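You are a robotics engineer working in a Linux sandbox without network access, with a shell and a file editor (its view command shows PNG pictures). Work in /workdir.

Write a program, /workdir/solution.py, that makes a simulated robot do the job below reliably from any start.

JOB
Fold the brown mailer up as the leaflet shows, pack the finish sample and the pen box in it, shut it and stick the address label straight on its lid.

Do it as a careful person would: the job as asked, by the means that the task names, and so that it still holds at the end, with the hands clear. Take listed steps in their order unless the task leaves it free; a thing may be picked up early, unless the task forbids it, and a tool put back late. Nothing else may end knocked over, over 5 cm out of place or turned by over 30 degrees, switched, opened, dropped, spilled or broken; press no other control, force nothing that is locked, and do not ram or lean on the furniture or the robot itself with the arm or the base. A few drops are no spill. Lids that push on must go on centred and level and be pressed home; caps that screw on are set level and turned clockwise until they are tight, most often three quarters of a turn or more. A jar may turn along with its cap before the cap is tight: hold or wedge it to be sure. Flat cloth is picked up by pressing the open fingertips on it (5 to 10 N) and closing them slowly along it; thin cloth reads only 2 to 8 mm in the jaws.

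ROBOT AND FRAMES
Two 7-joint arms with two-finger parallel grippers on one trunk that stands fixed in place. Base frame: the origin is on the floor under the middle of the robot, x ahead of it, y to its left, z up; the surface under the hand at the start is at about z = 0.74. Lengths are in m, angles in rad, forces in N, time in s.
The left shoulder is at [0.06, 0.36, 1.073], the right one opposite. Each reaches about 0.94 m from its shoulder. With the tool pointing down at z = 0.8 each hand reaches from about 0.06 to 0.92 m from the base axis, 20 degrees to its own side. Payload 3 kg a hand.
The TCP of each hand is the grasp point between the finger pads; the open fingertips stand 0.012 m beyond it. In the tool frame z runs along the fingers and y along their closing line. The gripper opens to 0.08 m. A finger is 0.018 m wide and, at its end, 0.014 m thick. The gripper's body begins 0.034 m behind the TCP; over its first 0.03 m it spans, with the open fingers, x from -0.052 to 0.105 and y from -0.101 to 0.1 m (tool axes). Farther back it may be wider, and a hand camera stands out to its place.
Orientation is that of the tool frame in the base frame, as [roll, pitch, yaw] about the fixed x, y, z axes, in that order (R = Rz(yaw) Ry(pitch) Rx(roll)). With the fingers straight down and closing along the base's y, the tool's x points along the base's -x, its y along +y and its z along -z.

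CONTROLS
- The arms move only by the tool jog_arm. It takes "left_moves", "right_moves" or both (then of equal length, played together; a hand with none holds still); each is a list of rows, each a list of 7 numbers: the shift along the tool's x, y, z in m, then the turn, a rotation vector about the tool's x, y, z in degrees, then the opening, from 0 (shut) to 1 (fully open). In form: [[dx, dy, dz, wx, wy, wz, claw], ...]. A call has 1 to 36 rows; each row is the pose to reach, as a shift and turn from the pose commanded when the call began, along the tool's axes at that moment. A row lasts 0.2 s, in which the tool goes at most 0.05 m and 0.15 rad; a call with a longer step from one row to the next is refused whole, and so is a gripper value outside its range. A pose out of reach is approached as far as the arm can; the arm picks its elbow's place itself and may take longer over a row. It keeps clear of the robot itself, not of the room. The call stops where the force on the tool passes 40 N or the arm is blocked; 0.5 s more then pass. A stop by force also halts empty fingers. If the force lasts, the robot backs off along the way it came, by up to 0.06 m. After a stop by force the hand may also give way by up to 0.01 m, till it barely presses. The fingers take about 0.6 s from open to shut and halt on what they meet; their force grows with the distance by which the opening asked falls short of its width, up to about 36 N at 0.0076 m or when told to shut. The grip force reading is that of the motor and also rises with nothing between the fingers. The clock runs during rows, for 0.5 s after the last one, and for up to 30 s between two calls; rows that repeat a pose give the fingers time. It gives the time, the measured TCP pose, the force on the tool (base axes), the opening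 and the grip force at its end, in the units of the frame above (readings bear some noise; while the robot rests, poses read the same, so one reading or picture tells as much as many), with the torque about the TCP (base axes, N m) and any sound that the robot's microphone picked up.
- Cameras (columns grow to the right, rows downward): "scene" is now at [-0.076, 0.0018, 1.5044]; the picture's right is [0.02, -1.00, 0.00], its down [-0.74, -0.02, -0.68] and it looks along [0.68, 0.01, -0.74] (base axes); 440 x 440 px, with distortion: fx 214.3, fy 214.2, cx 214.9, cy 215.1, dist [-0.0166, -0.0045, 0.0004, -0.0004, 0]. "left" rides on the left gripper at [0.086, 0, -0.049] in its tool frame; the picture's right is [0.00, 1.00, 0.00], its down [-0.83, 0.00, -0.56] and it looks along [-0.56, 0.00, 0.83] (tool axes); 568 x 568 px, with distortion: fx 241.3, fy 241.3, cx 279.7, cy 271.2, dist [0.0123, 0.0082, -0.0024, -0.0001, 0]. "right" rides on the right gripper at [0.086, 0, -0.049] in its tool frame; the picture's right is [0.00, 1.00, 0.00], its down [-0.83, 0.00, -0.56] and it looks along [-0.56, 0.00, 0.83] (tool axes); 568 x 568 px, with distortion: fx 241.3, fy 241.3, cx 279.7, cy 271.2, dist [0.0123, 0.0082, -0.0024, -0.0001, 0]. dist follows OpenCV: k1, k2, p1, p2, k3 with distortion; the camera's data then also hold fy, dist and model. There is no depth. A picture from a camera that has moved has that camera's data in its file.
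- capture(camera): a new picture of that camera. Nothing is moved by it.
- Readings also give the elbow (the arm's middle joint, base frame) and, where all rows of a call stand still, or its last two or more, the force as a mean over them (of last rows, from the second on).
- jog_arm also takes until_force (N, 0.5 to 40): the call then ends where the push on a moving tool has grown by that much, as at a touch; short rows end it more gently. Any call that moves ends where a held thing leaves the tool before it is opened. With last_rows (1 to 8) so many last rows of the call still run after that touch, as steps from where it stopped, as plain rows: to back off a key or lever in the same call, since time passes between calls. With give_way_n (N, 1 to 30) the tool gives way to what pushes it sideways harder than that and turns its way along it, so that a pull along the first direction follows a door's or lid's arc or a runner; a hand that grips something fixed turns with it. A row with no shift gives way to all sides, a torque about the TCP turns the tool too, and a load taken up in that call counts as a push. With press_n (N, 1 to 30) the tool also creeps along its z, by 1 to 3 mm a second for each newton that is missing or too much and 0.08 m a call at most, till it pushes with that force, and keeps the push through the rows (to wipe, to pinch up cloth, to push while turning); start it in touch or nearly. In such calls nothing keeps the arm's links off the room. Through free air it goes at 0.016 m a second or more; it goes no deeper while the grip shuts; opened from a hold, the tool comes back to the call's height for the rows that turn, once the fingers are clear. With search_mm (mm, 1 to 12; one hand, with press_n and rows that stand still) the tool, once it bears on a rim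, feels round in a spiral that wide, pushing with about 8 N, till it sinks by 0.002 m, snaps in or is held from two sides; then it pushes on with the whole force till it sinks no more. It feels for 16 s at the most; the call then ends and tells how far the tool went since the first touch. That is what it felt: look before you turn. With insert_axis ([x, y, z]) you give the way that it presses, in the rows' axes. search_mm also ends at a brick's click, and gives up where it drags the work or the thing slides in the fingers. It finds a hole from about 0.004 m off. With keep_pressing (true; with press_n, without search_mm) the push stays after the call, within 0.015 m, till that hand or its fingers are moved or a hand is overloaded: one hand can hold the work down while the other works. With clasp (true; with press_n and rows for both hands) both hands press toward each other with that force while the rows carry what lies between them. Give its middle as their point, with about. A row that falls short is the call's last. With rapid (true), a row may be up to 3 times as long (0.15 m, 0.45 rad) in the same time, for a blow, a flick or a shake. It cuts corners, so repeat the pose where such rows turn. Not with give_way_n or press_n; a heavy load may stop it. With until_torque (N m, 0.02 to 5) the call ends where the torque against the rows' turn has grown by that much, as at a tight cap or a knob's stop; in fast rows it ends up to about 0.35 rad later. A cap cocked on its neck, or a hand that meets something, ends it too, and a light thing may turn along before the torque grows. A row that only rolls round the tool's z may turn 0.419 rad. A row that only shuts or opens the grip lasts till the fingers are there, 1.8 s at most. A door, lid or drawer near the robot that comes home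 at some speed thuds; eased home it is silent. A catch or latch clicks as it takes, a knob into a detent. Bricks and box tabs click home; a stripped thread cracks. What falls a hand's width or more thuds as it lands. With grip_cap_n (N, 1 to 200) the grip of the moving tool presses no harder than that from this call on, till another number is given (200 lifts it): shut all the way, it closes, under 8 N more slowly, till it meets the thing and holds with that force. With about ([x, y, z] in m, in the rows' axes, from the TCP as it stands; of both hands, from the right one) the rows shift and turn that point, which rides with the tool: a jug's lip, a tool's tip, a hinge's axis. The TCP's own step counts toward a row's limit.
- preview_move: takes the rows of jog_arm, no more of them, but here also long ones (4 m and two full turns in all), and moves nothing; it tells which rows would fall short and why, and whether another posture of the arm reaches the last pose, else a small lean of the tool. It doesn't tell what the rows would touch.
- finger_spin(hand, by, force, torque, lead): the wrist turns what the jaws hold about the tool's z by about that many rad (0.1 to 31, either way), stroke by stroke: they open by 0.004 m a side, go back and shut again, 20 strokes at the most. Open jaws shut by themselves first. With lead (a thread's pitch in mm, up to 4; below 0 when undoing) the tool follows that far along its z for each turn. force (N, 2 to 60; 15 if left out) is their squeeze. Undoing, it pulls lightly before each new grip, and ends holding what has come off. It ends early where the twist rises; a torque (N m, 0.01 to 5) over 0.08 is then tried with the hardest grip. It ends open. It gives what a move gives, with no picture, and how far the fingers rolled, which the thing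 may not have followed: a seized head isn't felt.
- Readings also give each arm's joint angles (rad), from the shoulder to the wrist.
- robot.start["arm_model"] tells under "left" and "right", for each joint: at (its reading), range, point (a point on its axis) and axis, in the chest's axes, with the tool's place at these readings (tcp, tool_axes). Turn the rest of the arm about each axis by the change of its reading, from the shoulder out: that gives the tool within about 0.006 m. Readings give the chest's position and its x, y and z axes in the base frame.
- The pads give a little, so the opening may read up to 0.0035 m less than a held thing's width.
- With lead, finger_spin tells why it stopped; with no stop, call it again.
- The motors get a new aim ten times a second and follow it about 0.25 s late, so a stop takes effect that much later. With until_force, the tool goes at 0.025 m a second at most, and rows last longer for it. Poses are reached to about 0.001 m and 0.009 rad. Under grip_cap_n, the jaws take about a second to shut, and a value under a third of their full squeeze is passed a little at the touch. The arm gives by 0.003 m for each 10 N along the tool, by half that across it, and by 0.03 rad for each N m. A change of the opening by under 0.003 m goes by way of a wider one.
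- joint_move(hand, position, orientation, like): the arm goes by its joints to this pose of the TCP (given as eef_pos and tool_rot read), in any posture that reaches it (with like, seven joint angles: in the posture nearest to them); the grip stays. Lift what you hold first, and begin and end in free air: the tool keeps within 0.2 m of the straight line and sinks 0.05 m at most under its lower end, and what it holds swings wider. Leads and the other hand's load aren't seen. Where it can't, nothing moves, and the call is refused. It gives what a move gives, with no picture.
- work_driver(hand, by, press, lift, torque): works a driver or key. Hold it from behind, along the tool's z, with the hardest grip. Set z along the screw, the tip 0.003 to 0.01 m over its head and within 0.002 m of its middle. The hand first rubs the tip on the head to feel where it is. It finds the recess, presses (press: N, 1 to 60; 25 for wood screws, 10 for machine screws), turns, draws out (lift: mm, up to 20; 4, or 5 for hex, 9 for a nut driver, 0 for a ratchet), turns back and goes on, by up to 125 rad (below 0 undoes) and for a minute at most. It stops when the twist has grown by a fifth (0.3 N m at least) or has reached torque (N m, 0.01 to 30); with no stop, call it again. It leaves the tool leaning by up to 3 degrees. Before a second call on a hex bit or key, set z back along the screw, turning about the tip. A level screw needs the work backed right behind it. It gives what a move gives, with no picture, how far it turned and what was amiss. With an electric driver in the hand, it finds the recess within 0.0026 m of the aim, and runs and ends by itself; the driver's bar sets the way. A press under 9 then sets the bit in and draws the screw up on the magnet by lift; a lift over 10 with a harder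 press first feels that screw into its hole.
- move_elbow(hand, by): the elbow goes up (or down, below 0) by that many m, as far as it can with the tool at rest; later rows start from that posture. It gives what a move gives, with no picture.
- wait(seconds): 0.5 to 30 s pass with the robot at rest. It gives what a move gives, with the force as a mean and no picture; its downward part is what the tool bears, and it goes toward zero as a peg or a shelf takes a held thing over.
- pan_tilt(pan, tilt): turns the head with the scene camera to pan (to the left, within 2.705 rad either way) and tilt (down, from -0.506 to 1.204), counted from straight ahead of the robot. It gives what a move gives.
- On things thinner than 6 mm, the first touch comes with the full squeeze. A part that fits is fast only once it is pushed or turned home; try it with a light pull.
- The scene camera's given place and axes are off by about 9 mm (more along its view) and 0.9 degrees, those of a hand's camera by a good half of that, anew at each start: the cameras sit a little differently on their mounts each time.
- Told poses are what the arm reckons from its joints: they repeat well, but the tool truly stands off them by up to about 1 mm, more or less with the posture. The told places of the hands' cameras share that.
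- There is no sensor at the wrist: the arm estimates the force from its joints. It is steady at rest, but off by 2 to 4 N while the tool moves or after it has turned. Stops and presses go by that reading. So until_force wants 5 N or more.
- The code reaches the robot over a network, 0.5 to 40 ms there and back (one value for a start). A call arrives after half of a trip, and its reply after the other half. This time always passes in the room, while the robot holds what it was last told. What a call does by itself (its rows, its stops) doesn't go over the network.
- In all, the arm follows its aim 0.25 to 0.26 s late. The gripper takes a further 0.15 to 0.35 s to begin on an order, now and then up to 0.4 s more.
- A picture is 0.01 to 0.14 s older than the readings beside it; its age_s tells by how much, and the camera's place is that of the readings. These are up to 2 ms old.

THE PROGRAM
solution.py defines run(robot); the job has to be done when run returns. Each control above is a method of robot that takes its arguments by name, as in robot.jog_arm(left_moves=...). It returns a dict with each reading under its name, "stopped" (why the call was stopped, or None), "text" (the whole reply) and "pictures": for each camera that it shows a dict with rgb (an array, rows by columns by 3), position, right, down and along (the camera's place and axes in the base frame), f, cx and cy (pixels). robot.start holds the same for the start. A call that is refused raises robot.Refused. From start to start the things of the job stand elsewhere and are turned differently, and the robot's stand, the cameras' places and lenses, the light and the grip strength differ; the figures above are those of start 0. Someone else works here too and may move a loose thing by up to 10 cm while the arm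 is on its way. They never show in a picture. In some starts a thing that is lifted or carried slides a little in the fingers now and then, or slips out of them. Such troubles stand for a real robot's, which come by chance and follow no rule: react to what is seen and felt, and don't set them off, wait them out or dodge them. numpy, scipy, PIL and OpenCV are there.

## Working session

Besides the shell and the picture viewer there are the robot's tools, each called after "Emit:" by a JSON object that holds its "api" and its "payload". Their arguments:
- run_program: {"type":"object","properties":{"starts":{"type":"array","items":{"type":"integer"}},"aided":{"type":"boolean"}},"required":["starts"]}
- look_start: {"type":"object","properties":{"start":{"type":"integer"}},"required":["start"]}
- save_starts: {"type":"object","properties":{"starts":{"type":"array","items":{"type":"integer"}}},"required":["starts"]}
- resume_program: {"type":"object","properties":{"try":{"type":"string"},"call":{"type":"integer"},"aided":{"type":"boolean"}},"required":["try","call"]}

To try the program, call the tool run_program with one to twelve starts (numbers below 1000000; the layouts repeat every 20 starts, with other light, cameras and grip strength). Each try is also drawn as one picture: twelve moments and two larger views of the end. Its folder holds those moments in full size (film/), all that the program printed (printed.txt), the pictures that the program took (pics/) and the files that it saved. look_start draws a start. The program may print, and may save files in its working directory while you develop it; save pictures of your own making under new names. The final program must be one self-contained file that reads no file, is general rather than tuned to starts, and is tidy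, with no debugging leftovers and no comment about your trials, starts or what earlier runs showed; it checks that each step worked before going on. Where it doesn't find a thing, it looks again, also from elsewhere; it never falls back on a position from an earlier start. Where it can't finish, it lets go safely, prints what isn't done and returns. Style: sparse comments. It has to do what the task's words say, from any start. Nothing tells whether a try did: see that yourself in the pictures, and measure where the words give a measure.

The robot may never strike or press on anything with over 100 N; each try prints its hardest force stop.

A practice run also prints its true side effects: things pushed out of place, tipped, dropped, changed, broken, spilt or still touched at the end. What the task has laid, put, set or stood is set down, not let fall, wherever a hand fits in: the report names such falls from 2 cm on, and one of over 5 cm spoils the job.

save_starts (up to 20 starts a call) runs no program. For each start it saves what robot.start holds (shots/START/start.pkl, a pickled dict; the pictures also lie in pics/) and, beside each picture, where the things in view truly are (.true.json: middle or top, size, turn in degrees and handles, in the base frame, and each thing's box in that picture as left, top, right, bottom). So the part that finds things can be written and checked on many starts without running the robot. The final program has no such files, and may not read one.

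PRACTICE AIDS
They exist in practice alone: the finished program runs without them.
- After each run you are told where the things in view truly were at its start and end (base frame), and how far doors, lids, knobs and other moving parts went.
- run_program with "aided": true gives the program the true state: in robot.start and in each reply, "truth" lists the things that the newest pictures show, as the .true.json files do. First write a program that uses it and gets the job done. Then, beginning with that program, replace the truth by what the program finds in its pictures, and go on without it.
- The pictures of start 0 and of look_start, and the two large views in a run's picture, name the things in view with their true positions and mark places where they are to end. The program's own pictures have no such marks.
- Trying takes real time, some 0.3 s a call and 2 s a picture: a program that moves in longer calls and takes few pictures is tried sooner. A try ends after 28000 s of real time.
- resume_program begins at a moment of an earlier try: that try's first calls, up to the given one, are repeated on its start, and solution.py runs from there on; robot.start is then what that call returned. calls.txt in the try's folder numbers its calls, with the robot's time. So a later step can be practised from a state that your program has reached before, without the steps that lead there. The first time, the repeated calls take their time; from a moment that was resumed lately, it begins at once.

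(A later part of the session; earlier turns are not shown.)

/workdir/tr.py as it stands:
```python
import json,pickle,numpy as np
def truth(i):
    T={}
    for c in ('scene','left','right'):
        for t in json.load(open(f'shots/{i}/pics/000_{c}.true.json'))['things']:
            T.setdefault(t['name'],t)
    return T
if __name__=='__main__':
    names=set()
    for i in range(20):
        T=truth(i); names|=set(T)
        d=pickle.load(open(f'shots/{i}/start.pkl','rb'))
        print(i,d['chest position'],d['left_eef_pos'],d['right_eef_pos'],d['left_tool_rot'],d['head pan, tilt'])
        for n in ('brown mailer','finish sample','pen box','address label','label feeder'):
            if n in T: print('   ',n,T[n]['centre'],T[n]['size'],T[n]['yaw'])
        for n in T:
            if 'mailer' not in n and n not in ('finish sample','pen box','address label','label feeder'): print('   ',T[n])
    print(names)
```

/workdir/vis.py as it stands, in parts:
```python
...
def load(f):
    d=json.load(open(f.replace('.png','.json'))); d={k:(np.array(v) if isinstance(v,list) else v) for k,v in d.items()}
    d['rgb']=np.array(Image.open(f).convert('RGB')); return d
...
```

```bash
cd /workdir; cat dev/s1.py dev/e3.py; cat fake.py; ls runs start0 start0/pics shots/0 shots/0/pics
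```

```text
def plumb(az): 
    c,s=cs(az); return axes([0,0,-1],[c,s,0])
def land(A,goals,high=0.08,near=0.006):
    top={h:P.up(high) for h,P in goals.items()}
    A.move(top,v=0.24,w=0.74)
    A.move({h:Pose([*P.p[:2],max(P.p[2],TABLE+0.015)+near],P.R,P.g) for h,P in goals.items()}); return A.move(goals,v=0.012)
def chain(F,a,lid,flap,r=18,g=0,pull=0):
    p=np.array([51.5,1.5])+59.2*np.array(cs(a))+(99.5+pull)*np.array(cs(a+lid))+r*np.array(cs(a+lid+flap))
    return F.pose([0,*p],rot('x',a+lid+flap-90)*plumb(180),g)
def edge(F,hinge,out,R0,face):
    o=np.array([*cs(out),0]); side=np.sign(R0.apply([0,1,0])@o); up=np.array([0,0,1.])
    def P(a,r,over=0,lean=2,g=80,z=0,tilt=0):
        c,s=cs(a); p=np.array([*hinge,1.5+z])+(r*c+1.5*s)*o+(r*s-1.5*c)*up
        y=side*g/2 if face=='pad' else -side*(g/2+14)
        return F.pose(p,Rot.from_rotvec(np.radians(lean)*np.cross(up,o))*R0*rot('y',-tilt),g,(0,y,12-over))
    return P
def pry(A,F,h,P,L,lean):
    z=-2+(A.measured(h).p[2]-A.cmd[h].p[2])*1000-1.5
    A.move({h:P(0,L-3.5,0,lean,z=z)},v=0.01); show(A,'push%.1f'%z,F)
    A.move({h:[P(a,L-np.interp(a,[10,30],[3.5,2]),0,lean) for a in range(5,41,5)]},v=0.04); show(A,'40',F)
    A.move({h:[P(30,L,0,lean),P(20,L+2,0,lean),P(14,L+3,3,lean),P(14,L+3,12,lean)]},v=0.06); show(A,'rest',F)
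def flap_up(A,F):
    h='left'; P=edge(F,(0,210.2),90,plumb(180),'pad'); L=52.8
    H=F.pose([60,85,-4],rot('y',15)*plumb(0),80,(8.8,0,12))
    land(A,{h:P(0,L+4,0,3,z=-2),'right':H},0.1); A.look('scene')
    pry(A,F,h,P,L,3)
    A.move({h:[P(a,L-1,12,np.interp(a,[20,50],[3,20]),np.interp(a,[20,70],[80,40])) for a in range(20,71,10)]},v=0.06); show(A,'70',F,TF=70)
    A.move({h:[chain(F,0,0,70,g=8)]+[chain(F,0,0,70)]*3},v=0.05); A.look('left'); show(A,'grip',F)
    A.move({'right':[H.up(0.02),F.pose([150,85,40],F.R.inv()*H.R,80)]})
def back_wall(A,F):
    h='left'; land(A,{'right':F.pose([180,0,-5],plumb(0),66)},0.1)
    last=0
    for top in (30,60,90,120,140,150):
        A.move({h:[chain(F,a,0,max(0,70-a)) for a in range(last+5,top+1,5)]},v=0.12); A.look('right'); show(A,top,F,BW=top,TF=max(0,70-top)); last=top
    A.r=A.robot.wait(seconds=4); show(A,'held',F)
    A.move({h:[chain(F,a,0,np.interp(a,[80,120],[20,0])) for a in range(145,79,-5)]},v=0.15); show(A,'back',F,BW=80,TF=20)
    A.move({h:[A.cmd[h].gap(0.05)]*3+[A.cmd[h].gap(0.05).up(0.07)]}); A.look('left'); show(A,'free',F)
def front_wall(A,F):
    h='right'; P=edge(F,(45,-51.5),-90,plumb(0),'pad'); L=58.5
    H=F.pose([-55,72,-4],rot('y',-18)*plumb(180),80,(8.8,0,12))
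    land(A,{h:P(0,L+4,0,3,z=-2),'left':H},0.1); A.look('left')
    pry(A,F,h,P,L,3)
    A.move({h:[P(a,L-1,12,np.interp(a,[20,50],[3,15]),np.interp(a,[20,90],[80,30]),tilt=np.interp(a,[20,70],[0,22])) for a in range(20,91,10)]},v=0.06); show(A,'90',F,FW=90)
    A.move({h:[P(a,L-13,0,np.interp(a,[90,155],[15,5]),30,tilt=22,z=3*(a-90)/65) for a in range(95,156,10)]},v=0.06); show(A,'155',F,FW=155)
    A.r=A.robot.wait(seconds=4)
    A.move({h:[P(a,L-13,0,5,30,tilt=22) for a in range(145,64,-20)]+[P(65,L-13,0,5,40,tilt=22).up(0.06)]},v=0.1); A.look(h); show(A,'free',F,FW=88)
    A.move({'left':[H.up(0.06),F.pose([-90,200,100],plumb(180),80)],h:F.pose([90,-100,130],plumb(0),80)})
def run(robot): dry(robot,None)
def dry(robot,F0):
    A=Arms(robot); F=F0 or tframe(A)
    def ang(n): return {short(t['name']):t.get('now') for t in A.r.get('truth',[])}.get(n)
    for h,o,n,L,P,H,pt in (('left','right','TF',52.8,edge(F,(0,210.2),90,plumb(180),'pad'),F.pose([60,85,-6],rot('y',15)*plumb(0),80,(8.8,0,12)),[0,263,0]),
        ('right','left','FW',58.5,edge(F,(45,-51.5),-90,plumb(0),'pad'),F.pose([-70,90,-6],rot('y',-18)*plumb(180),80,(8.8,0,12)),[45,-110,0])):
        land(A,{h:P(0,L+6,0,3,z=3),o:H},0.1); A.look('left')
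        def tip():
            m=A.measured(h); Q=P(0,L,0,3); at=Q.R.inv().apply(F.point(pt)-Q.p); return F.R.inv().apply(m.p+m.R.apply(at)-Q.p-Q.R.apply(at))*1000
        def st():
            e=tip(); f=F.R.inv().apply(A.force(h))
            return '[y%.1f z%.1f f%.0f,%.0f a%s]'%(e[1],e[2],f[1],f[2],ang(n))
        for pre,seq in ((3.5,[(5,10)]),(3.5,[(5,10)]),(3.5,[(5,10,15)]),(3.5,[(3,),(6,),(9,),(12,),(15,),(20,),(25,),(30,)])):
            out=[]
            A.move({h:[P(0,L+4,0,3,z=8),P(0,L+4,0,3,z=3)]},v=0.05)
            A.move({h:P(0,L+4,0,3,z=-2)},v=0.012); out.append(st()); z=tip()[2]-1.5
            A.move({h:[P(0,L-pre,0,3,z=z)]},v=0.01); out.append(st())
            for q in seq:
                A.move({h:[P(a,L-pre,0,3) for a in q]},v=0.04); out.append(st())
                if len(seq)>1 and q[0] in(3,9,20): A.look(h); A.look('left')
            print(n,*out)
        A.move({k:A.cmd[k].up(0.08).shifted([0,0.03 if k=='left' else -0.03,0]) for k in HANDS})
"""offline kinematic check: python fake.py x y yaw  (uses solution.py's dry(robot,F))"""
import sys
from kin import *
G={}; exec(open('solution.py').read(),G); Pose=G['Pose']; HANDS=G['HANDS']
class Fake:
    class Refused(Exception): pass
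    def __init__(s,q=None):
        s.q={h:(ARM[h].at.copy() if q is None else np.array(q[h])) for h in HANDS}; s.P={}; s.t=0; s.rows=[]; s.ang={}; s.extra={}; s.shots=[]
        for h in HANDS:
            t,R,_,_=ARM[h].fk(s.q[h]); s.P[h]=Pose(t,Rot.from_matrix(R),0.08)
        s.start=s.read()
    def read(s):
        r={'stopped':None,'time':s.t,'text':'','pictures':{c:None for c in('left','right','scene')}}
        for h in HANDS: r.update({h+'_eef_pos':s.P[h].p,h+'_tool_rot':s.P[h].R.as_euler('xyz'),h+'_finger_gap':max(s.P[h].g,0.003),h+'_ft_force':[0,0,0],h+'_joint angles':s.q[h]})
        return r
    def jog_arm(s,**k):
        M={h:k[h+'_moves'] for h in HANDS if h+'_moves' in k}; P0=dict(s.P)
        for i in range(len(next(iter(M.values())))):
            err={}
            for h,m in M.items():
                r=m[i]; P=Pose(P0[h].p+P0[h].R.apply(r[:3]),P0[h].R*Rot.from_rotvec(r[3:6],degrees=True),r[6]*.08)
                s.q[h],err[h]=ARM[h].ik(P.p,P.R.as_matrix(),s.q[h]); s.P[h]=P
            s.rows.append((dict(s.P),dict(s.q),err)); s.t+=0.2
        s.t+=0.5; return s.read()
    def joint_move(s,hand,position,orientation,like=None):
        h=hand; R=Rot.from_euler('xyz',orientation); q0=s.q[h]; q,e=ARM[h].ik(np.array(position),R.as_matrix(),q0 if like is None else np.array(like),it=100)
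        for t in np.linspace(0,1,15):
            s.q[h]=q0+t*(q-q0); p,Q,_,_=ARM[h].fk(s.q[h]); s.P[h]=Pose(p,Rot.from_matrix(Q),s.P[h].g); s.rows.append((dict(s.P),dict(s.q),{h:e}))
        s.t+=3; return s.read()
    def wait(s,seconds): s.t+=seconds; return s.read()
    def capture(s,camera): return s.read()
def chainof(n): return [] if n is None else [n]+chainof(PAN[n][0])
def show(A,tag,F=None,**ang):
    s=A.robot; moved={n for n,a in ang.items() if a!=s.ang.get(n,0)}; s.ang.update(ang); W={}; lim={}
    if F is not None and getattr(s,'F',None) is not None and F is not s.F: moved.add('B')
    s.F=F=F or s.F
    for i,(P,q,err) in enumerate(s.rows):
        T=scene(F,s.ang,P,q,s.extra)
        for (a,b),d in gaps(T,0.006).items():
            if 'tip' in a and (b=='table' or b in PAN) and (d>-2.0 or b in moved or b in('table','B') or not any(s.ang.get(n,0) for n in chainof(b))): continue
            if b in PAN and i<len(s.rows)-1 and moved&set(chainof(b)): continue
            if d<W.get((a,b),(99,))[0]: W[a,b]=(d,i)
        for h in err:
            m=np.minimum(q[h]-ARM[h].rng[:,0],ARM[h].rng[:,1]-q[h]); j=m.argmin()
            if err[h]>1e-3: lim[h]='%s UNREACH j%d %.3f@%d'%(h,j+1,err[h],i)
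            elif m[j]<0.08 and h not in lim: lim[h]='%s near j%d'%(h,j+1)
    if W or lim or '-v' in sys.argv: print(f'{tag} t={s.t:.0f} n={len(s.rows)}',*lim.values(),*[f'{a}/{b}={d:.0f}@{i}' for (a,b),(d,i) in sorted(W.items(),key=lambda k:k[1])[:6]],*([s.q[h].round(2) for h in HANDS] if '-q' in sys.argv else []))
    if s.rows: s.shots.append((str(tag),T,F))
    s.rows=[]
G['show']=show
x,y,yaw=map(float,sys.argv[1:4]); R=Fake(); G['dry'](R,G['Frame'](x,y,yaw)); print('total',round(R.t))
if '-d' in sys.argv:
    want=sys.argv[sys.argv.index('-d')+1].split(','); ims=[]
    for tag,T,F in R.shots:
        if tag in want:
            c=F.point([0,0,70]); im=np.vstack([draw(T,c,F.yaw-90,15,800,360),draw(T,c,F.yaw,10,800,360),draw(T,c,F.yaw-90,88,800,360)]); cv2.putText(im,tag,(3,14),0,0.5,(0,0,0)); ims.append(im)
    cv2.imwrite('pics/a.png',np.hstack(ims)[...,::-1])
runs:
002_start0
003_start0
004_start0
005_start1
006_start1
006_start8
007_start1
007_start8
008_start8
009_start8
010_start0
010_start8
011_start0
011_start8
012_start0
012_start4
013_start4
014_start4
015_start4
016_start4
017_start4
018_start4
019_start4
020_start14
020_start4
021_start4
022_start16
023_start16

shots/0:
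pics
start.pkl

shots/0/pics:
000_left.json
000_left.png
000_left.true.json
000_right.json
000_right.png
000_right.true.json
000_scene.json
000_scene.png
000_scene.true.json

start0:
pics

start0/pics:
000_left.json
000_left.png
000_right.json
000_right.png
000_scene.json
000_scene.png
```

View /workdir/start0/pics/000_scene.png

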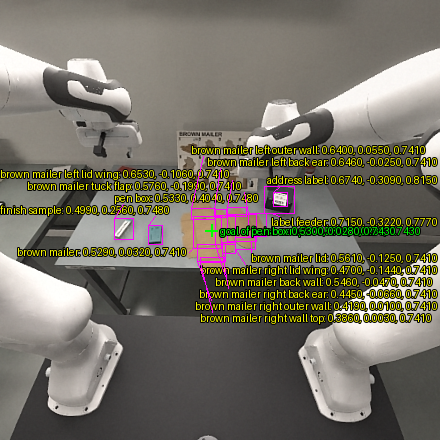

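View /workdir/start0/pics/000_right.png

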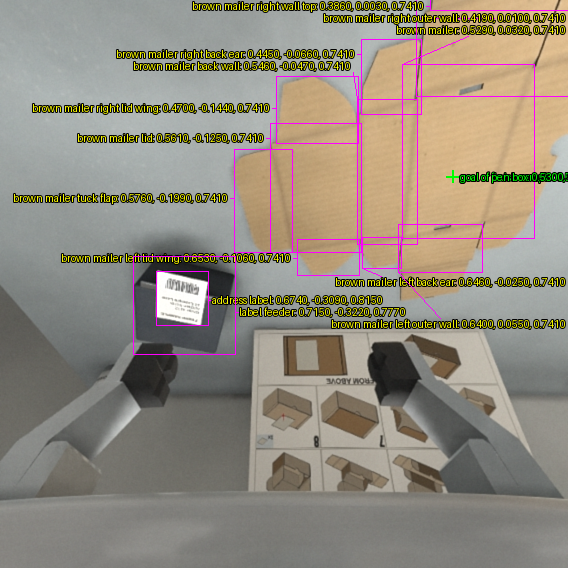

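```bash
cd /workdir; cat kin.py; cat vis.py; cat mont.py; python -c "
import json
for t in json.load(open('shots/0/pics/000_right.true.json')): print(t)
" | head -40; ls pics
```

```text
import pickle,numpy as np,mujoco,cv2
from scipy.spatial.transform import Rotation as Rot
from scipy.spatial import ConvexHull
S=pickle.load(open('/workdir/shots/0/start.pkl','rb')); AM=S['arm_model']; CH=np.array([0,0,1.073])
def rv(a,t):
    K=np.array([[0,-a[2],a[1]],[a[2],0,-a[0]],[-a[1],a[0],0]]); return np.eye(3)+np.sin(t)*K+(1-np.cos(t))*K@K
class Arm:
    def __init__(s,h):
        m=AM[h]; s.h=h; s.at=np.array(m['at']); s.rng=np.array(m['range']); s.pt=np.array(m['point'])+CH
        s.ax=np.array(m['axis']); s.ax/=np.linalg.norm(s.ax,axis=1)[:,None]; s.tcp=np.array(m['tcp'])+CH; s.R=Rot.from_matrix(np.array(m['tool_axes']).T).as_matrix()
    def fk(s,q):
        R=np.eye(3);t=np.zeros(3);P=[];A=[]
        for i in range(7):
            P.append(R@s.pt[i]+t);A.append(R@s.ax[i]); Q=rv(s.ax[i],q[i]-s.at[i]); t=t+R@(s.pt[i]-Q@s.pt[i]); R=R@Q
        return R@s.tcp+t,R@s.R,np.array(P),np.array(A)
    def ik(s,p,R,q,it=25,null=0.03):
        q=q.copy(); mid=s.rng.mean(1); half=(s.rng[:,1]-s.rng[:,0])/2
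        for k in range(it):
            t,Q,P,A=s.fk(q); e=np.r_[p-t,0.3*Rot.from_matrix(R@Q.T).as_rotvec()]
            if k>2 and np.linalg.norm(e)<1e-4: break
            J=np.vstack([np.cross(A,t-P).T,0.3*A.T]); w=np.ones(7)
            for _ in range(2):
                Jw=J*w; Ji=Jw.T@np.linalg.inv(Jw@Jw.T+1e-4*np.eye(6)); d=Ji@e
                if k<2: d+=w*((np.eye(7)-Ji@Jw)@(-null*3*((q-mid)/half)**5))
                w=((q+d>=s.rng[:,0])&(q+d<=s.rng[:,1]))*w
            q=np.clip(q+d*min(1,0.3/max(abs(d).max(),1e-9)),*s.rng.T)
        return q,np.linalg.norm(e)
ARM={h:Arm(h) for h in('left','right')}
def box(x,y,z): return np.array([[a,b,c] for a in x for b in y for c in z],float)
def cyl(r,z,n=12): return np.array([[r*np.cos(a),r*np.sin(a),c] for a in np.arange(n)*2*np.pi/n for c in z])
cam=box((-12,12),(-12,12),(-22,2))@np.array([[-.83,0,-.56],[0,1,0],[-.56,0,.83]])+[83,0,-51]
HAND={'body':np.vstack([box((-17,17),(-92,92),[-34]),box((-20,20),(-101,101),[-46]),box((-26,26),(-101,101),[-85]),box((-31,31),(-40,40),[-90]),box((-22,22),(-97,97),[-108])]),
 'sbox':box((-52,-29),(-16,16),(-85,-41)),'cam':cam,'stalk':np.vstack([box([28],(-5,5),(-98,-86)),box([82],(-5,5),(-78,-66))]),
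 'l7':cyl(44,(-100,-160)),'pilot':box((-22,22),(-90,90),(-145,-108)),'l6':cyl(50,(-155,-262))}
FING={'tip':box((-8.8,8.8),(0,13.8),(-6,12)),'fin':np.vstack([box((-9,9),(8,14),[-6]),box((-10.5,10.5),(10,26),(-24,-35))])}
def mir(p): return [(-x,y) for x,y in p]
ear=[(80,54),(123,54),(127,57),(127,93),(102,107.5),(80,109)]
wing=[(72,114),(79,114.5),(92,122),(104,133),(114,146),(122.5,158),(122.5,187),(72,205)]
def rc(a,b,c,d): return [(a,c),(b,c),(b,d),(a,d)]
PAN={'B':(None,rc(-83,83,-51.5,51.5),None,None),'FW':('B',rc(-80,80,-110,-51.5),(0,-51.5),(-1,0)),'BW':('B',rc(-80,80,51.5,110.7),(0,51.5),(1,0)),
 'L':('BW',rc(-72,72,110.7,210.2),(0,110.7),(1,0)),'TF':('L',[(-68,210.2),(68,210.2),(68,244),(62,257),(49,263),(-49,263),(-62,257),(-68,244)],(0,210.2),(1,0))}
for n,s in(('R',1),('L',-1)):
    f=(lambda p:p) if s>0 else mir
    PAN[n+'LW']=('L',f(wing),(72*s,0),(0,-s)); PAN[n+'BE']=('BW',f(ear),(80*s,0),(0,-s)); PAN[n+'FE']=('FW',f([(x,-y) for x,y in ear]),(80*s,0),(0,-s))
    PAN[n+'OW']=('B',f(rc(83.2,142.3,-53,53)),(83.2*s,0),(0,-s)); PAN[n+'WT']=(n+'OW',f(rc(142.3,149.1,-49,49)),(142.3*s,0),(0,-s))
    PAN[n+'IW']=(n+'WT',f([(149.1,-49),(206,-46),(206,46),(149.1,49)]),(149.1*s,0),(0,-s))
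def panels(ang):
    T={}
    for n,(par,poly,pv,ax) in PAN.items():
        if par is None: T[n]=(np.eye(3),np.zeros(3)); continue
        R,t=T[par]; Q=rv([*ax,0],np.radians(ang.get(n,0))); p=np.array([*pv,1.5])/1000; T[n]=(R@Q,t+R@(p-Q@p))
    return T
V={n:np.array([[x,y,z] for x,y in v[1] for z in(0,3)])/1000 for n,v in PAN.items()}
def sph(r): return np.vstack([cyl(r,[0],8),cyl(r*.7,[-.7*r,.7*r],8),[[0,0,r],[0,0,-r]]])
for h in 'lr':
    for n,v in HAND.items(): V[h+'.'+n]=v/1000
    for n,v in FING.items(): V[h+'.'+n+'+']=v/1000; V[h+'.'+n+'-']=v*[1,-1,1]/1000
    V[h+'.j6']=cyl(50,(-45,125))/1000; V[h+'.fore']=np.vstack([sph(60)+[0,0,60],sph(60)+[0,0,380]])/1000
V['table']=box((0.0,1.0),(-.7,.7),(.70,.74)); V['feeder']=box((-.06,.06),(-.059,.059),(0,.075))
V['leaflet']=np.vstack([box((-.21,.21),(-.096,.096),[0]),box((-.21,.21),[0.0],[.265])])
xml='<mujoco><asset>'+''.join(f'<mesh name="{n}" vertex="{" ".join(map(str,v.ravel()))}"/>' for n,v in V.items())+'</asset><worldbody>'+''.join(f'<body name="{n}" mocap="true"><geom name="{n}" type="mesh" mesh="{n}"/></body>' for n in V)+'</worldbody></mujoco>'
M=mujoco.MjModel.from_xml_string(xml); D=mujoco.MjData(M); ID={n:i for i,n in enumerate(V)}
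HULL={n:ConvexHull(v) for n,v in V.items()}
def scene(F,ang,hands,q=None,extra={}):
    T={'table':(np.eye(3),np.zeros(3))}; FR=F.R.as_matrix()
    for n,(R,t) in panels(ang).items(): T[n]=(FR@R,FR@t+F.o)
    for n,(x,y,yaw) in extra.items(): T[n]=(rv([0,0,1],np.radians(yaw)),np.array([x,y,.74]))
    for h,P in hands.items():
        R=P.R.as_matrix()
        for n in HAND: T[h[0]+'.'+n]=(R,P.p)
        for n in FING:
            T[h[0]+'.'+n+'+']=(R,P.p+R[:,1]*P.g/2); T[h[0]+'.'+n+'-']=(R,P.p-R[:,1]*P.g/2)
        if q and h in q:
            _,_,J,A=ARM[h].fk(q[h])
            al=lambda z:Rot.align_vectors([z],[[0,0,1]])[0].as_matrix()
            T[h[0]+'.j6']=(al(A[5]),J[5]); T[h[0]+'.fore']=(al(J[3]-J[5]),J[5])
    return T
def gaps(T,lim=0.012):
    for n,(R,t) in T.items():
        D.mocap_pos[ID[n]]=t; mujoco.mju_mat2Quat(D.mocap_quat[ID[n]],np.ascontiguousarray(R).ravel())
    mujoco.mj_kinematics(M,D); out={}
    for a in T:
        if a[1:2]!='.': continue
        for b in T:
            if b[:2]==a[:2] or (a[0]=='r' and b[:2]=='l.'): continue
            L=lim*(2.5 if b[1:2]=='.' else 1); i,j=ID[a],ID[b]
            if np.linalg.norm(D.geom_xpos[i]-D.geom_xpos[j])>M.geom_rbound[i]+M.geom_rbound[j]+L: continue
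            d=mujoco.mj_geomDistance(M,D,i,j,L,None)
            if d<L-1e-6: out[a,b]=d*1000
    return out
def draw(T,c,az,el,scale=1000,size=400):
    d=-np.array([np.cos(np.radians(az))*np.cos(np.radians(el)),np.sin(np.radians(az))*np.cos(np.radians(el)),np.sin(np.radians(el))])
    r=np.array([-np.sin(np.radians(az)),np.cos(np.radians(az)),0]); B=np.array([r,np.cross(d,r),d])
    im=np.full((size,size,3),255,np.uint8); Z=np.full((size,size),1e9); Y,X=np.mgrid[:size,:size]
    for n,(R,t) in T.items():
        col=np.array({'l.':(120,160,255),'r.':(130,220,130),'ta':(200,200,200),'fe':(70,70,90),'le':(240,240,220)}.get(n[:2],(230,170,90)))
        P=(V[n]@R.T+t-c)@B.T*scale+[size/2,size/2,0]
        for f,e in zip(HULL[n].simplices,HULL[n].equations):
            N=B@R@e[:3]
            if N[2]>-1e-3: continue
            lo=np.clip(P[f,:2].min(0).astype(int)-1,0,size); hi=np.clip(P[f,:2].max(0).astype(int)+2,0,size)
            if (hi<=lo).any(): continue
            sl=np.s_[lo[1]:hi[1],lo[0]:hi[0]]; m=np.zeros((hi-lo)[::-1],np.uint8); cv2.fillConvexPoly(m,np.round((P[f,:2]-lo)*16).astype(np.int32),1,8,4)
            z=np.clip(P[f[0],2]-(N[0]*(X[sl]-P[f[0],0])+N[1]*(Y[sl]-P[f[0],1]))/N[2],P[f,2].min(),P[f,2].max()); k=(m>0)&(z<Z[sl])
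            Z[sl][k]=z[k]; im[sl][k]=col*(0.62+0.38*N@[-.4,-.6,-.69])
    return im
import json,numpy as np,cv2
from PIL import Image
def load(f):
    d=json.load(open(f.replace('.png','.json'))); d={k:(np.array(v) if isinstance(v,list) else v) for k,v in d.items()}
    d['rgb']=np.array(Image.open(f).convert('RGB')); return d
def project(c,P):
    P=np.asarray(P,float); q=(P-c['position'])@np.array([c['right'],c['down'],c['along']]).T
    z=np.maximum(q[...,2],1e-4); x=q[...,0]/z; y=q[...,1]/z
    k1,k2,p1,p2,k3=c['dist']; r=np.minimum(x*x+y*y,4); s=1+k1*r+k2*r*r+k3*r**3
    return np.stack([c['f']*(x*s+2*p1*x*y+p2*(r+2*x*x))+c['cx'],c['fy']*(y*s+p1*(r+2*y*y)+2*p2*x*y)+c['cy']],-1)
def rect(c,o,ex,ey,xr,yr,s,grid=10):
    X,Y=np.meshgrid(np.arange(xr[0],xr[1],1/s),np.arange(yr[1],yr[0],-1/s))
    P=np.array(o)+X[...,None]*np.array(ex)/1000+Y[...,None]*np.array(ey)/1000
    uv=project(c,P).astype(np.float32); im=cv2.remap(c['rgb'],uv[...,0],uv[...,1],cv2.INTER_CUBIC)
    if grid:
        o=im.copy()
        for x in range(xr[0],xr[1]):
            if x%grid==0:
                u=int((x-xr[0])*s); o[:,u]=(255,0,0) if x%(5*grid)==0 else (0,0,255)
                if x%(2*grid)==0: cv2.putText(im,str(x),(u-10,12),0,0.4,(255,255,0))
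        for y in range(yr[0]+1,yr[1]):
            if y%grid==0:
                v=int((yr[1]-y)*s); o[v]=(255,0,0) if y%(5*grid)==0 else (0,0,255)
                if y%(2*grid)==0: cv2.putText(im,str(y),(0,v+4),0,0.4,(255,255,0))
        im=cv2.addWeighted(im,0.75,o,0.25,0)
    return im
import sys,glob
from PIL import Image,ImageDraw
def mont(f,cols=3,size=568,out='pics/a.png'):
    rows=(len(f)+cols-1)//cols
    W=Image.new('RGB',(size*cols,size*rows))
    for i,x in enumerate(f):
        im=Image.open(x)
        if 'scene' not in x and '/pics/' in x: im=im.rotate(180)
        im=im.resize((size,size),Image.LANCZOS); ImageDraw.Draw(im).text((4,4),x.split('/')[-1],fill=(255,255,0))
        W.paste(im,((i%cols)*size,(i//cols)*size))
    W.save(out)
if __name__=='__main__':
    f=sorted(glob.glob(f'runs/{sys.argv[1]}*/pics/*.png')); f=[x for x in f if '/000_' not in x]
    print(len(f))
    if len(sys.argv)>2: f=eval('f[%s]'%sys.argv[2])
    mont(f,int(sys.argv[3]) if len(sys.argv)>3 else 3,int(sys.argv[4]) if len(sys.argv)>4 else 568, sys.argv[5] if len(sys.argv)>5 else 'pics/a.png')
time_s
things
a.png
all_scene.png
b.png
```

```bash
cd /workdir; cat t4.py; python t4.py; python -c "
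import json
for t in json.load(open('shots/0/pics/000_scene.true.json'))['things']: print(t)
" | cut -c1-420 | head -20; cat runs/023_start16/printed.txt; ls runs/023_start16
```

```text
from vis import *
from tr import truth
ims=[]
for i in range(20):
    c=load(f'shots/{i}/pics/000_scene.png')
    im=rect(c,[0,0,.74],[0,-1,0],[1,0,0],(-700,700),(100,1000),0.27,0)
    for x in (200,300,700,800): im[int((1000-x)*.27),::3]=(255,0,0)
    im[::3,int(700*.27)]=(255,0,0)
    cv2.putText(im,str(i),(3,14),0,0.5,(255,255,0)); ims.append(im)
Image.fromarray(np.vstack([np.hstack(ims[k:k+4]) for k in range(0,20,4)])).save('pics/a.png')
{'name': 'brown mailer', 'centre': [0.529, 0.032, 0.741], 'size': [0.166, 0.103, 0.003], 'yaw': -169.0, 'tilt': 0, 'foot_top_z': [0.74, 0.743], 'box': [193, 216, 221, 248]}
{'name': 'finish sample', 'centre': [0.499, 0.256, 0.748], 'size': [0.09, 0.054, 0.017], 'yaw': -172.0, 'tilt': 0, 'foot_top_z': [0.74, 0.757], 'box': [148, 225, 162, 244]}
{'name': 'brown mailer inside', 'top': [0.53, 0.028, 0.743], 'size': [0.122, 0.076], 'yaw': -169.0}
{'name': 'pen box', 'centre': [0.533, 0.404, 0.748], 'size': [0.11, 0.026, 0.017], 'yaw': 164.0, 'tilt': 0, 'foot_top_z': [0.74, 0.757], 'box': [114, 218, 133, 239]}
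{'name': 'address label', 'centre': [0.674, -0.309, 0.815], 'size': [0.06, 0.08, 0.0], 'yaw': -107.0, 'tilt': 0, 'foot_top_z': [0.815, 0.816], 'box': [273, 192, 287, 206]}
{'name': 'brown mailer tuck flap', 'centre': [0.576, -0.199, 0.741], 'handles': [[0.58, -0.217, 0.741]], 'moves': 'turns', 'axis': [-0.98, -0.2, 0.0], 'pivot': [0.571, -0.174, 0.741], 'now': -0.0, 'shut_open': [90.0, 0.0], 'box': [248, 213, 266, 236]}
{'name': 'brown mailer lid', 'centre': [0.561, -0.125, 0.741], 'moves': 'turns', 'axis': [-0.98, -0.2, 0.0], 'pivot': [0.551, -0.076, 0.741], 'now': -0.0, 'shut_open': [90.0, 0.0], 'box': [227, 214, 256, 241]}
{'name': 'brown mailer right lid wing', 'centre': [0.47, -0.144, 0.741], 'handles': [[0.452, -0.158, 0.741]], 'moves': 'turns', 'axis': [-0.2, 0.98, 0.0], 'pivot': [0.49, -0.138, 0.741], 'now': 0.0, 'shut_open': [90.0, 0.0], 'box': [235, 237, 255, 249]}
{'name': 'brown mailer left lid wing', 'centre': [0.653, -0.106, 0.741], 'handles': [[0.675, -0.112, 0.741]], 'moves': 'turns', 'axis': [0.2, -0.98, 0.0], 'pivot': [0.632, -0.109, 0.741], 'now': 0.0, 'shut_open': [90.0, 0.0], 'box': [227, 207, 246, 216]}
{'name': 'brown mailer back wall', 'centre': [0.546, -0.047, 0.741], 'moves': 'turns', 'axis': [-0.98, -0.2, 0.0], 'pivot': [0.54, -0.018, 0.741], 'now': -0.0, 'shut_open': [90.0, 0.0], 'box': [215, 215, 235, 244]}
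{'name': 'brown mailer right back ear', 'centre': [0.445, -0.066, 0.741], 'handles': [[0.427, -0.066, 0.741]], 'moves': 'turns', 'axis': [-0.2, 0.98, 0.0], 'pivot': [0.467, -0.064, 0.741], 'now': 0.0, 'shut_open': [90.0, 0.0], 'box': [222, 242, 235, 253]}
{'name': 'label feeder', 'centre': [0.715, -0.322, 0.777], 'size': [0.12, 0.118, 0.075], 'yaw': -107.0, 'tilt': 0, 'foot_top_z': [0.74, 0.815], 'box': [264, 186, 294, 213]}
{'name': 'brown mailer left back ear', 'centre': [0.646, -0.025, 0.741], 'handles': [[0.662, -0.018, 0.741]], 'moves': 'turns', 'axis': [0.2, -0.98, 0.0], 'pivot': [0.624, -0.032, 0.741], 'now': 0.0, 'shut_open': [90.0, 0.0], 'box': [214, 209, 226, 217]}
{'name': 'brown mailer right outer wall', 'centre': [0.419, 0.01, 0.741], 'moves': 'turns', 'axis': [-0.2, 0.98, 0.0], 'pivot': [0.448, 0.016, 0.741], 'now': -0.0, 'shut_open': [90.0, 0.0], 'box': [197, 244, 225, 261]}
{'name': 'brown mailer right wall top', 'centre': [0.386, 0.003, 0.741], 'moves': 'turns', 'axis': [-0.2, 0.98, 0.0], 'pivot': [0.39, 0.004, 0.741], 'now': -0.0, 'shut_open': [90.0, 0.0], 'box': [200, 257, 224, 262]}
{'name': 'brown mailer left outer wall', 'centre': [0.64, 0.055, 0.741], 'moves': 'turns', 'axis': [0.2, -0.98, 0.0], 'pivot': [0.611, 0.049, 0.741], 'now': -0.0, 'shut_open': [90.0, 0.0], 'box': [191, 208, 215, 219]}
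TF [y3.4 z0.6 f1,4 a0.0] [y-0.3 z0.8 f12,-1 a0.0] [y-1.1 z9.4 f13,-4 a8.0]
TF [y3.1 z0.9 f0,3 a0.3] [y-0.5 z0.5 f11,-1 a0.3] [y-1.5 z9.6 f11,-4 a8.1]
TF [y3.2 z0.5 f2,4 a0.4] [y-0.5 z0.7 f14,-0 a0.5] [y-1.7 z13.8 f11,-5 a9.7]
TF [y3.6 z0.5 f0,2 a0.2] [y-0.5 z0.9 f11,-1 a0.3] [y-0.9 z4.0 f12,-1 a3.9] [y-0.7 z5.9 f11,-2 a5.4] [y-1.3 z8.5 f11,-3 a7.3] [y-1.1 z10.9 f9,-3 a7.9] [y-1.7 z13.8 f10,-2 a9.6] [y-7.3 z17.6 f1,-0 a-0.0] [y-8.2 z22.3 f3,-2 a-0.0] [y-9.4 z25.4 f3,-2 a-0.0]
FW [y-4.3 z1.1 f-0,9 a0.1] [y0.4 z0.9 f-9,8 a0.0] [y2.1 z8.8 f-3,2 a2.4]
FW [y-4.3 z1.1 f0,10 a1.2] [y1.9 z0.9 f-4,9 a1.1] [y2.6 z8.8 f-4,3 a2.6]
FW [y-4.3 z1.0 f1,9 a1.1] [y2.1 z1.1 f-4,7 a1.0] [y3.0 z13.6 f-4,2 a3.7]
FW [y-4.2 z1.3 f1,9 a0.9] [y2.1 z1.1 f-2,8 a0.8] [y2.3 z2.6 f-2,3 a1.0] [y2.4 z5.3 f-2,2 a1.7] [y2.6 z7.8 f-2,2 a2.3] [y3.1 z10.2 f-5,2 a2.8] [y3.3 z13.6 f-7,3 a3.6] [y4.2 z18.1 f-6,2 a4.9] [y4.9 z22.2 f-9,2 a6.2] [y6.3 z26.6 f-9,2 a7.7]
calls.txt
film
film.png
pics
printed.txt
solution.py
```

View /workdir/pics/a.png

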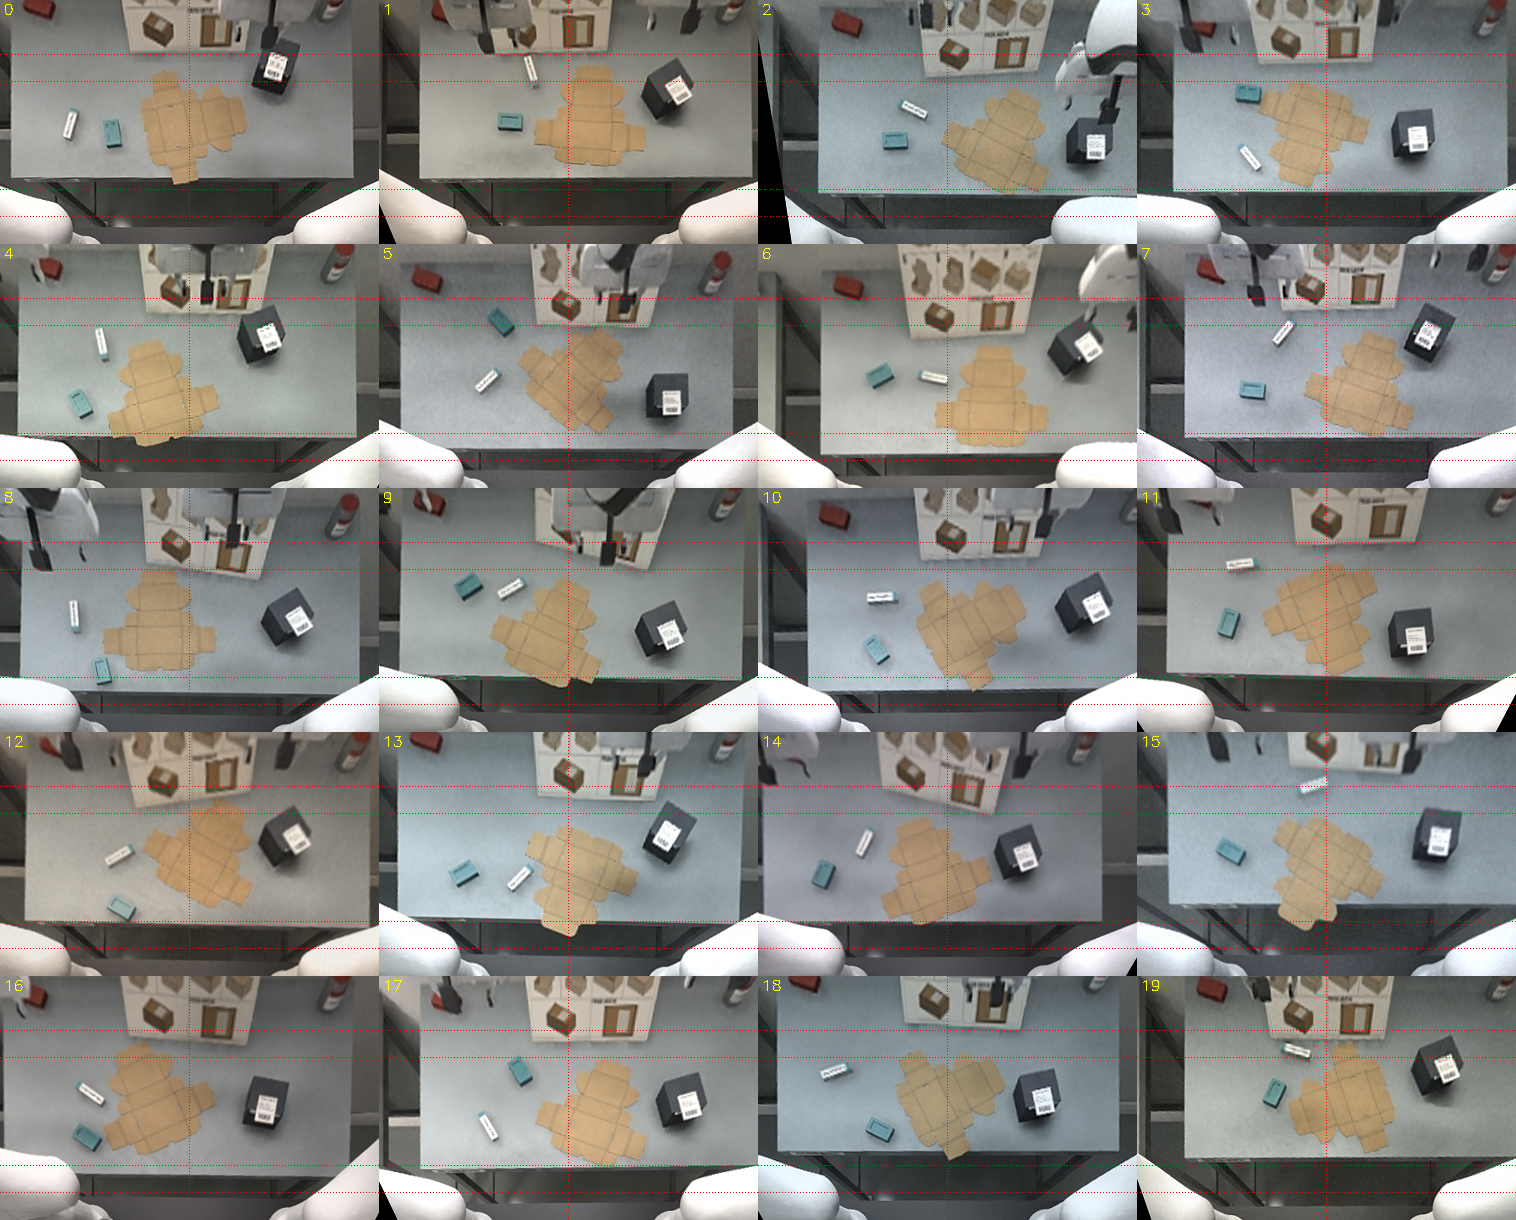

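View /workdir/runs/023_start16/film.png

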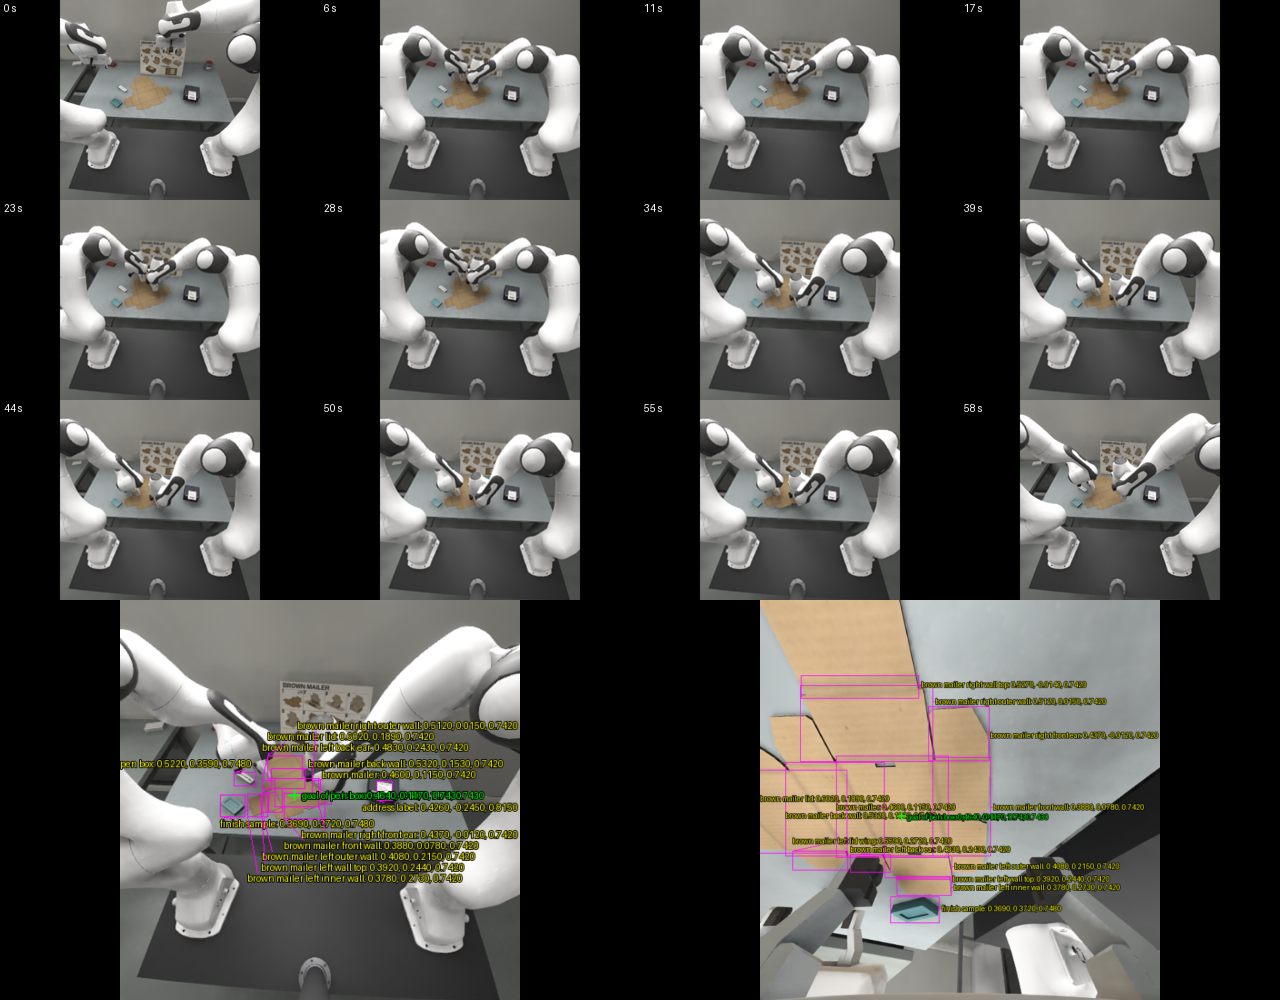

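```bash
cd /workdir; ls runs/002_start0/pics runs/003_start0/pics runs/004_start0/pics | grep png | tr '\n' ' '; python mont.py 002 : 3 500 pics/a.png
```

```text
000_left.png 000_right.png 000_scene.png 003_right.png 006_right.png 008_right.png 010_right.png 012_right.png 014_right.png 017_right.png 019_right.png 021_right.png 023_right.png 025_right.png 028_right.png 030_right.png 032_right.png 000_left.png 000_right.png 000_scene.png 005_right.png 007_right.png 009_right.png 011_right.png 014_right.png 016_right.png 018_right.png 022_right.png 024_right.png 026_right.png 028_right.png 032_right.png 036_right.png 000_left.png 000_right.png 000_scene.png 005_right.png 007_right.png 010_right.png 013_right.png 016_scene.png 034_scene.png 14
```

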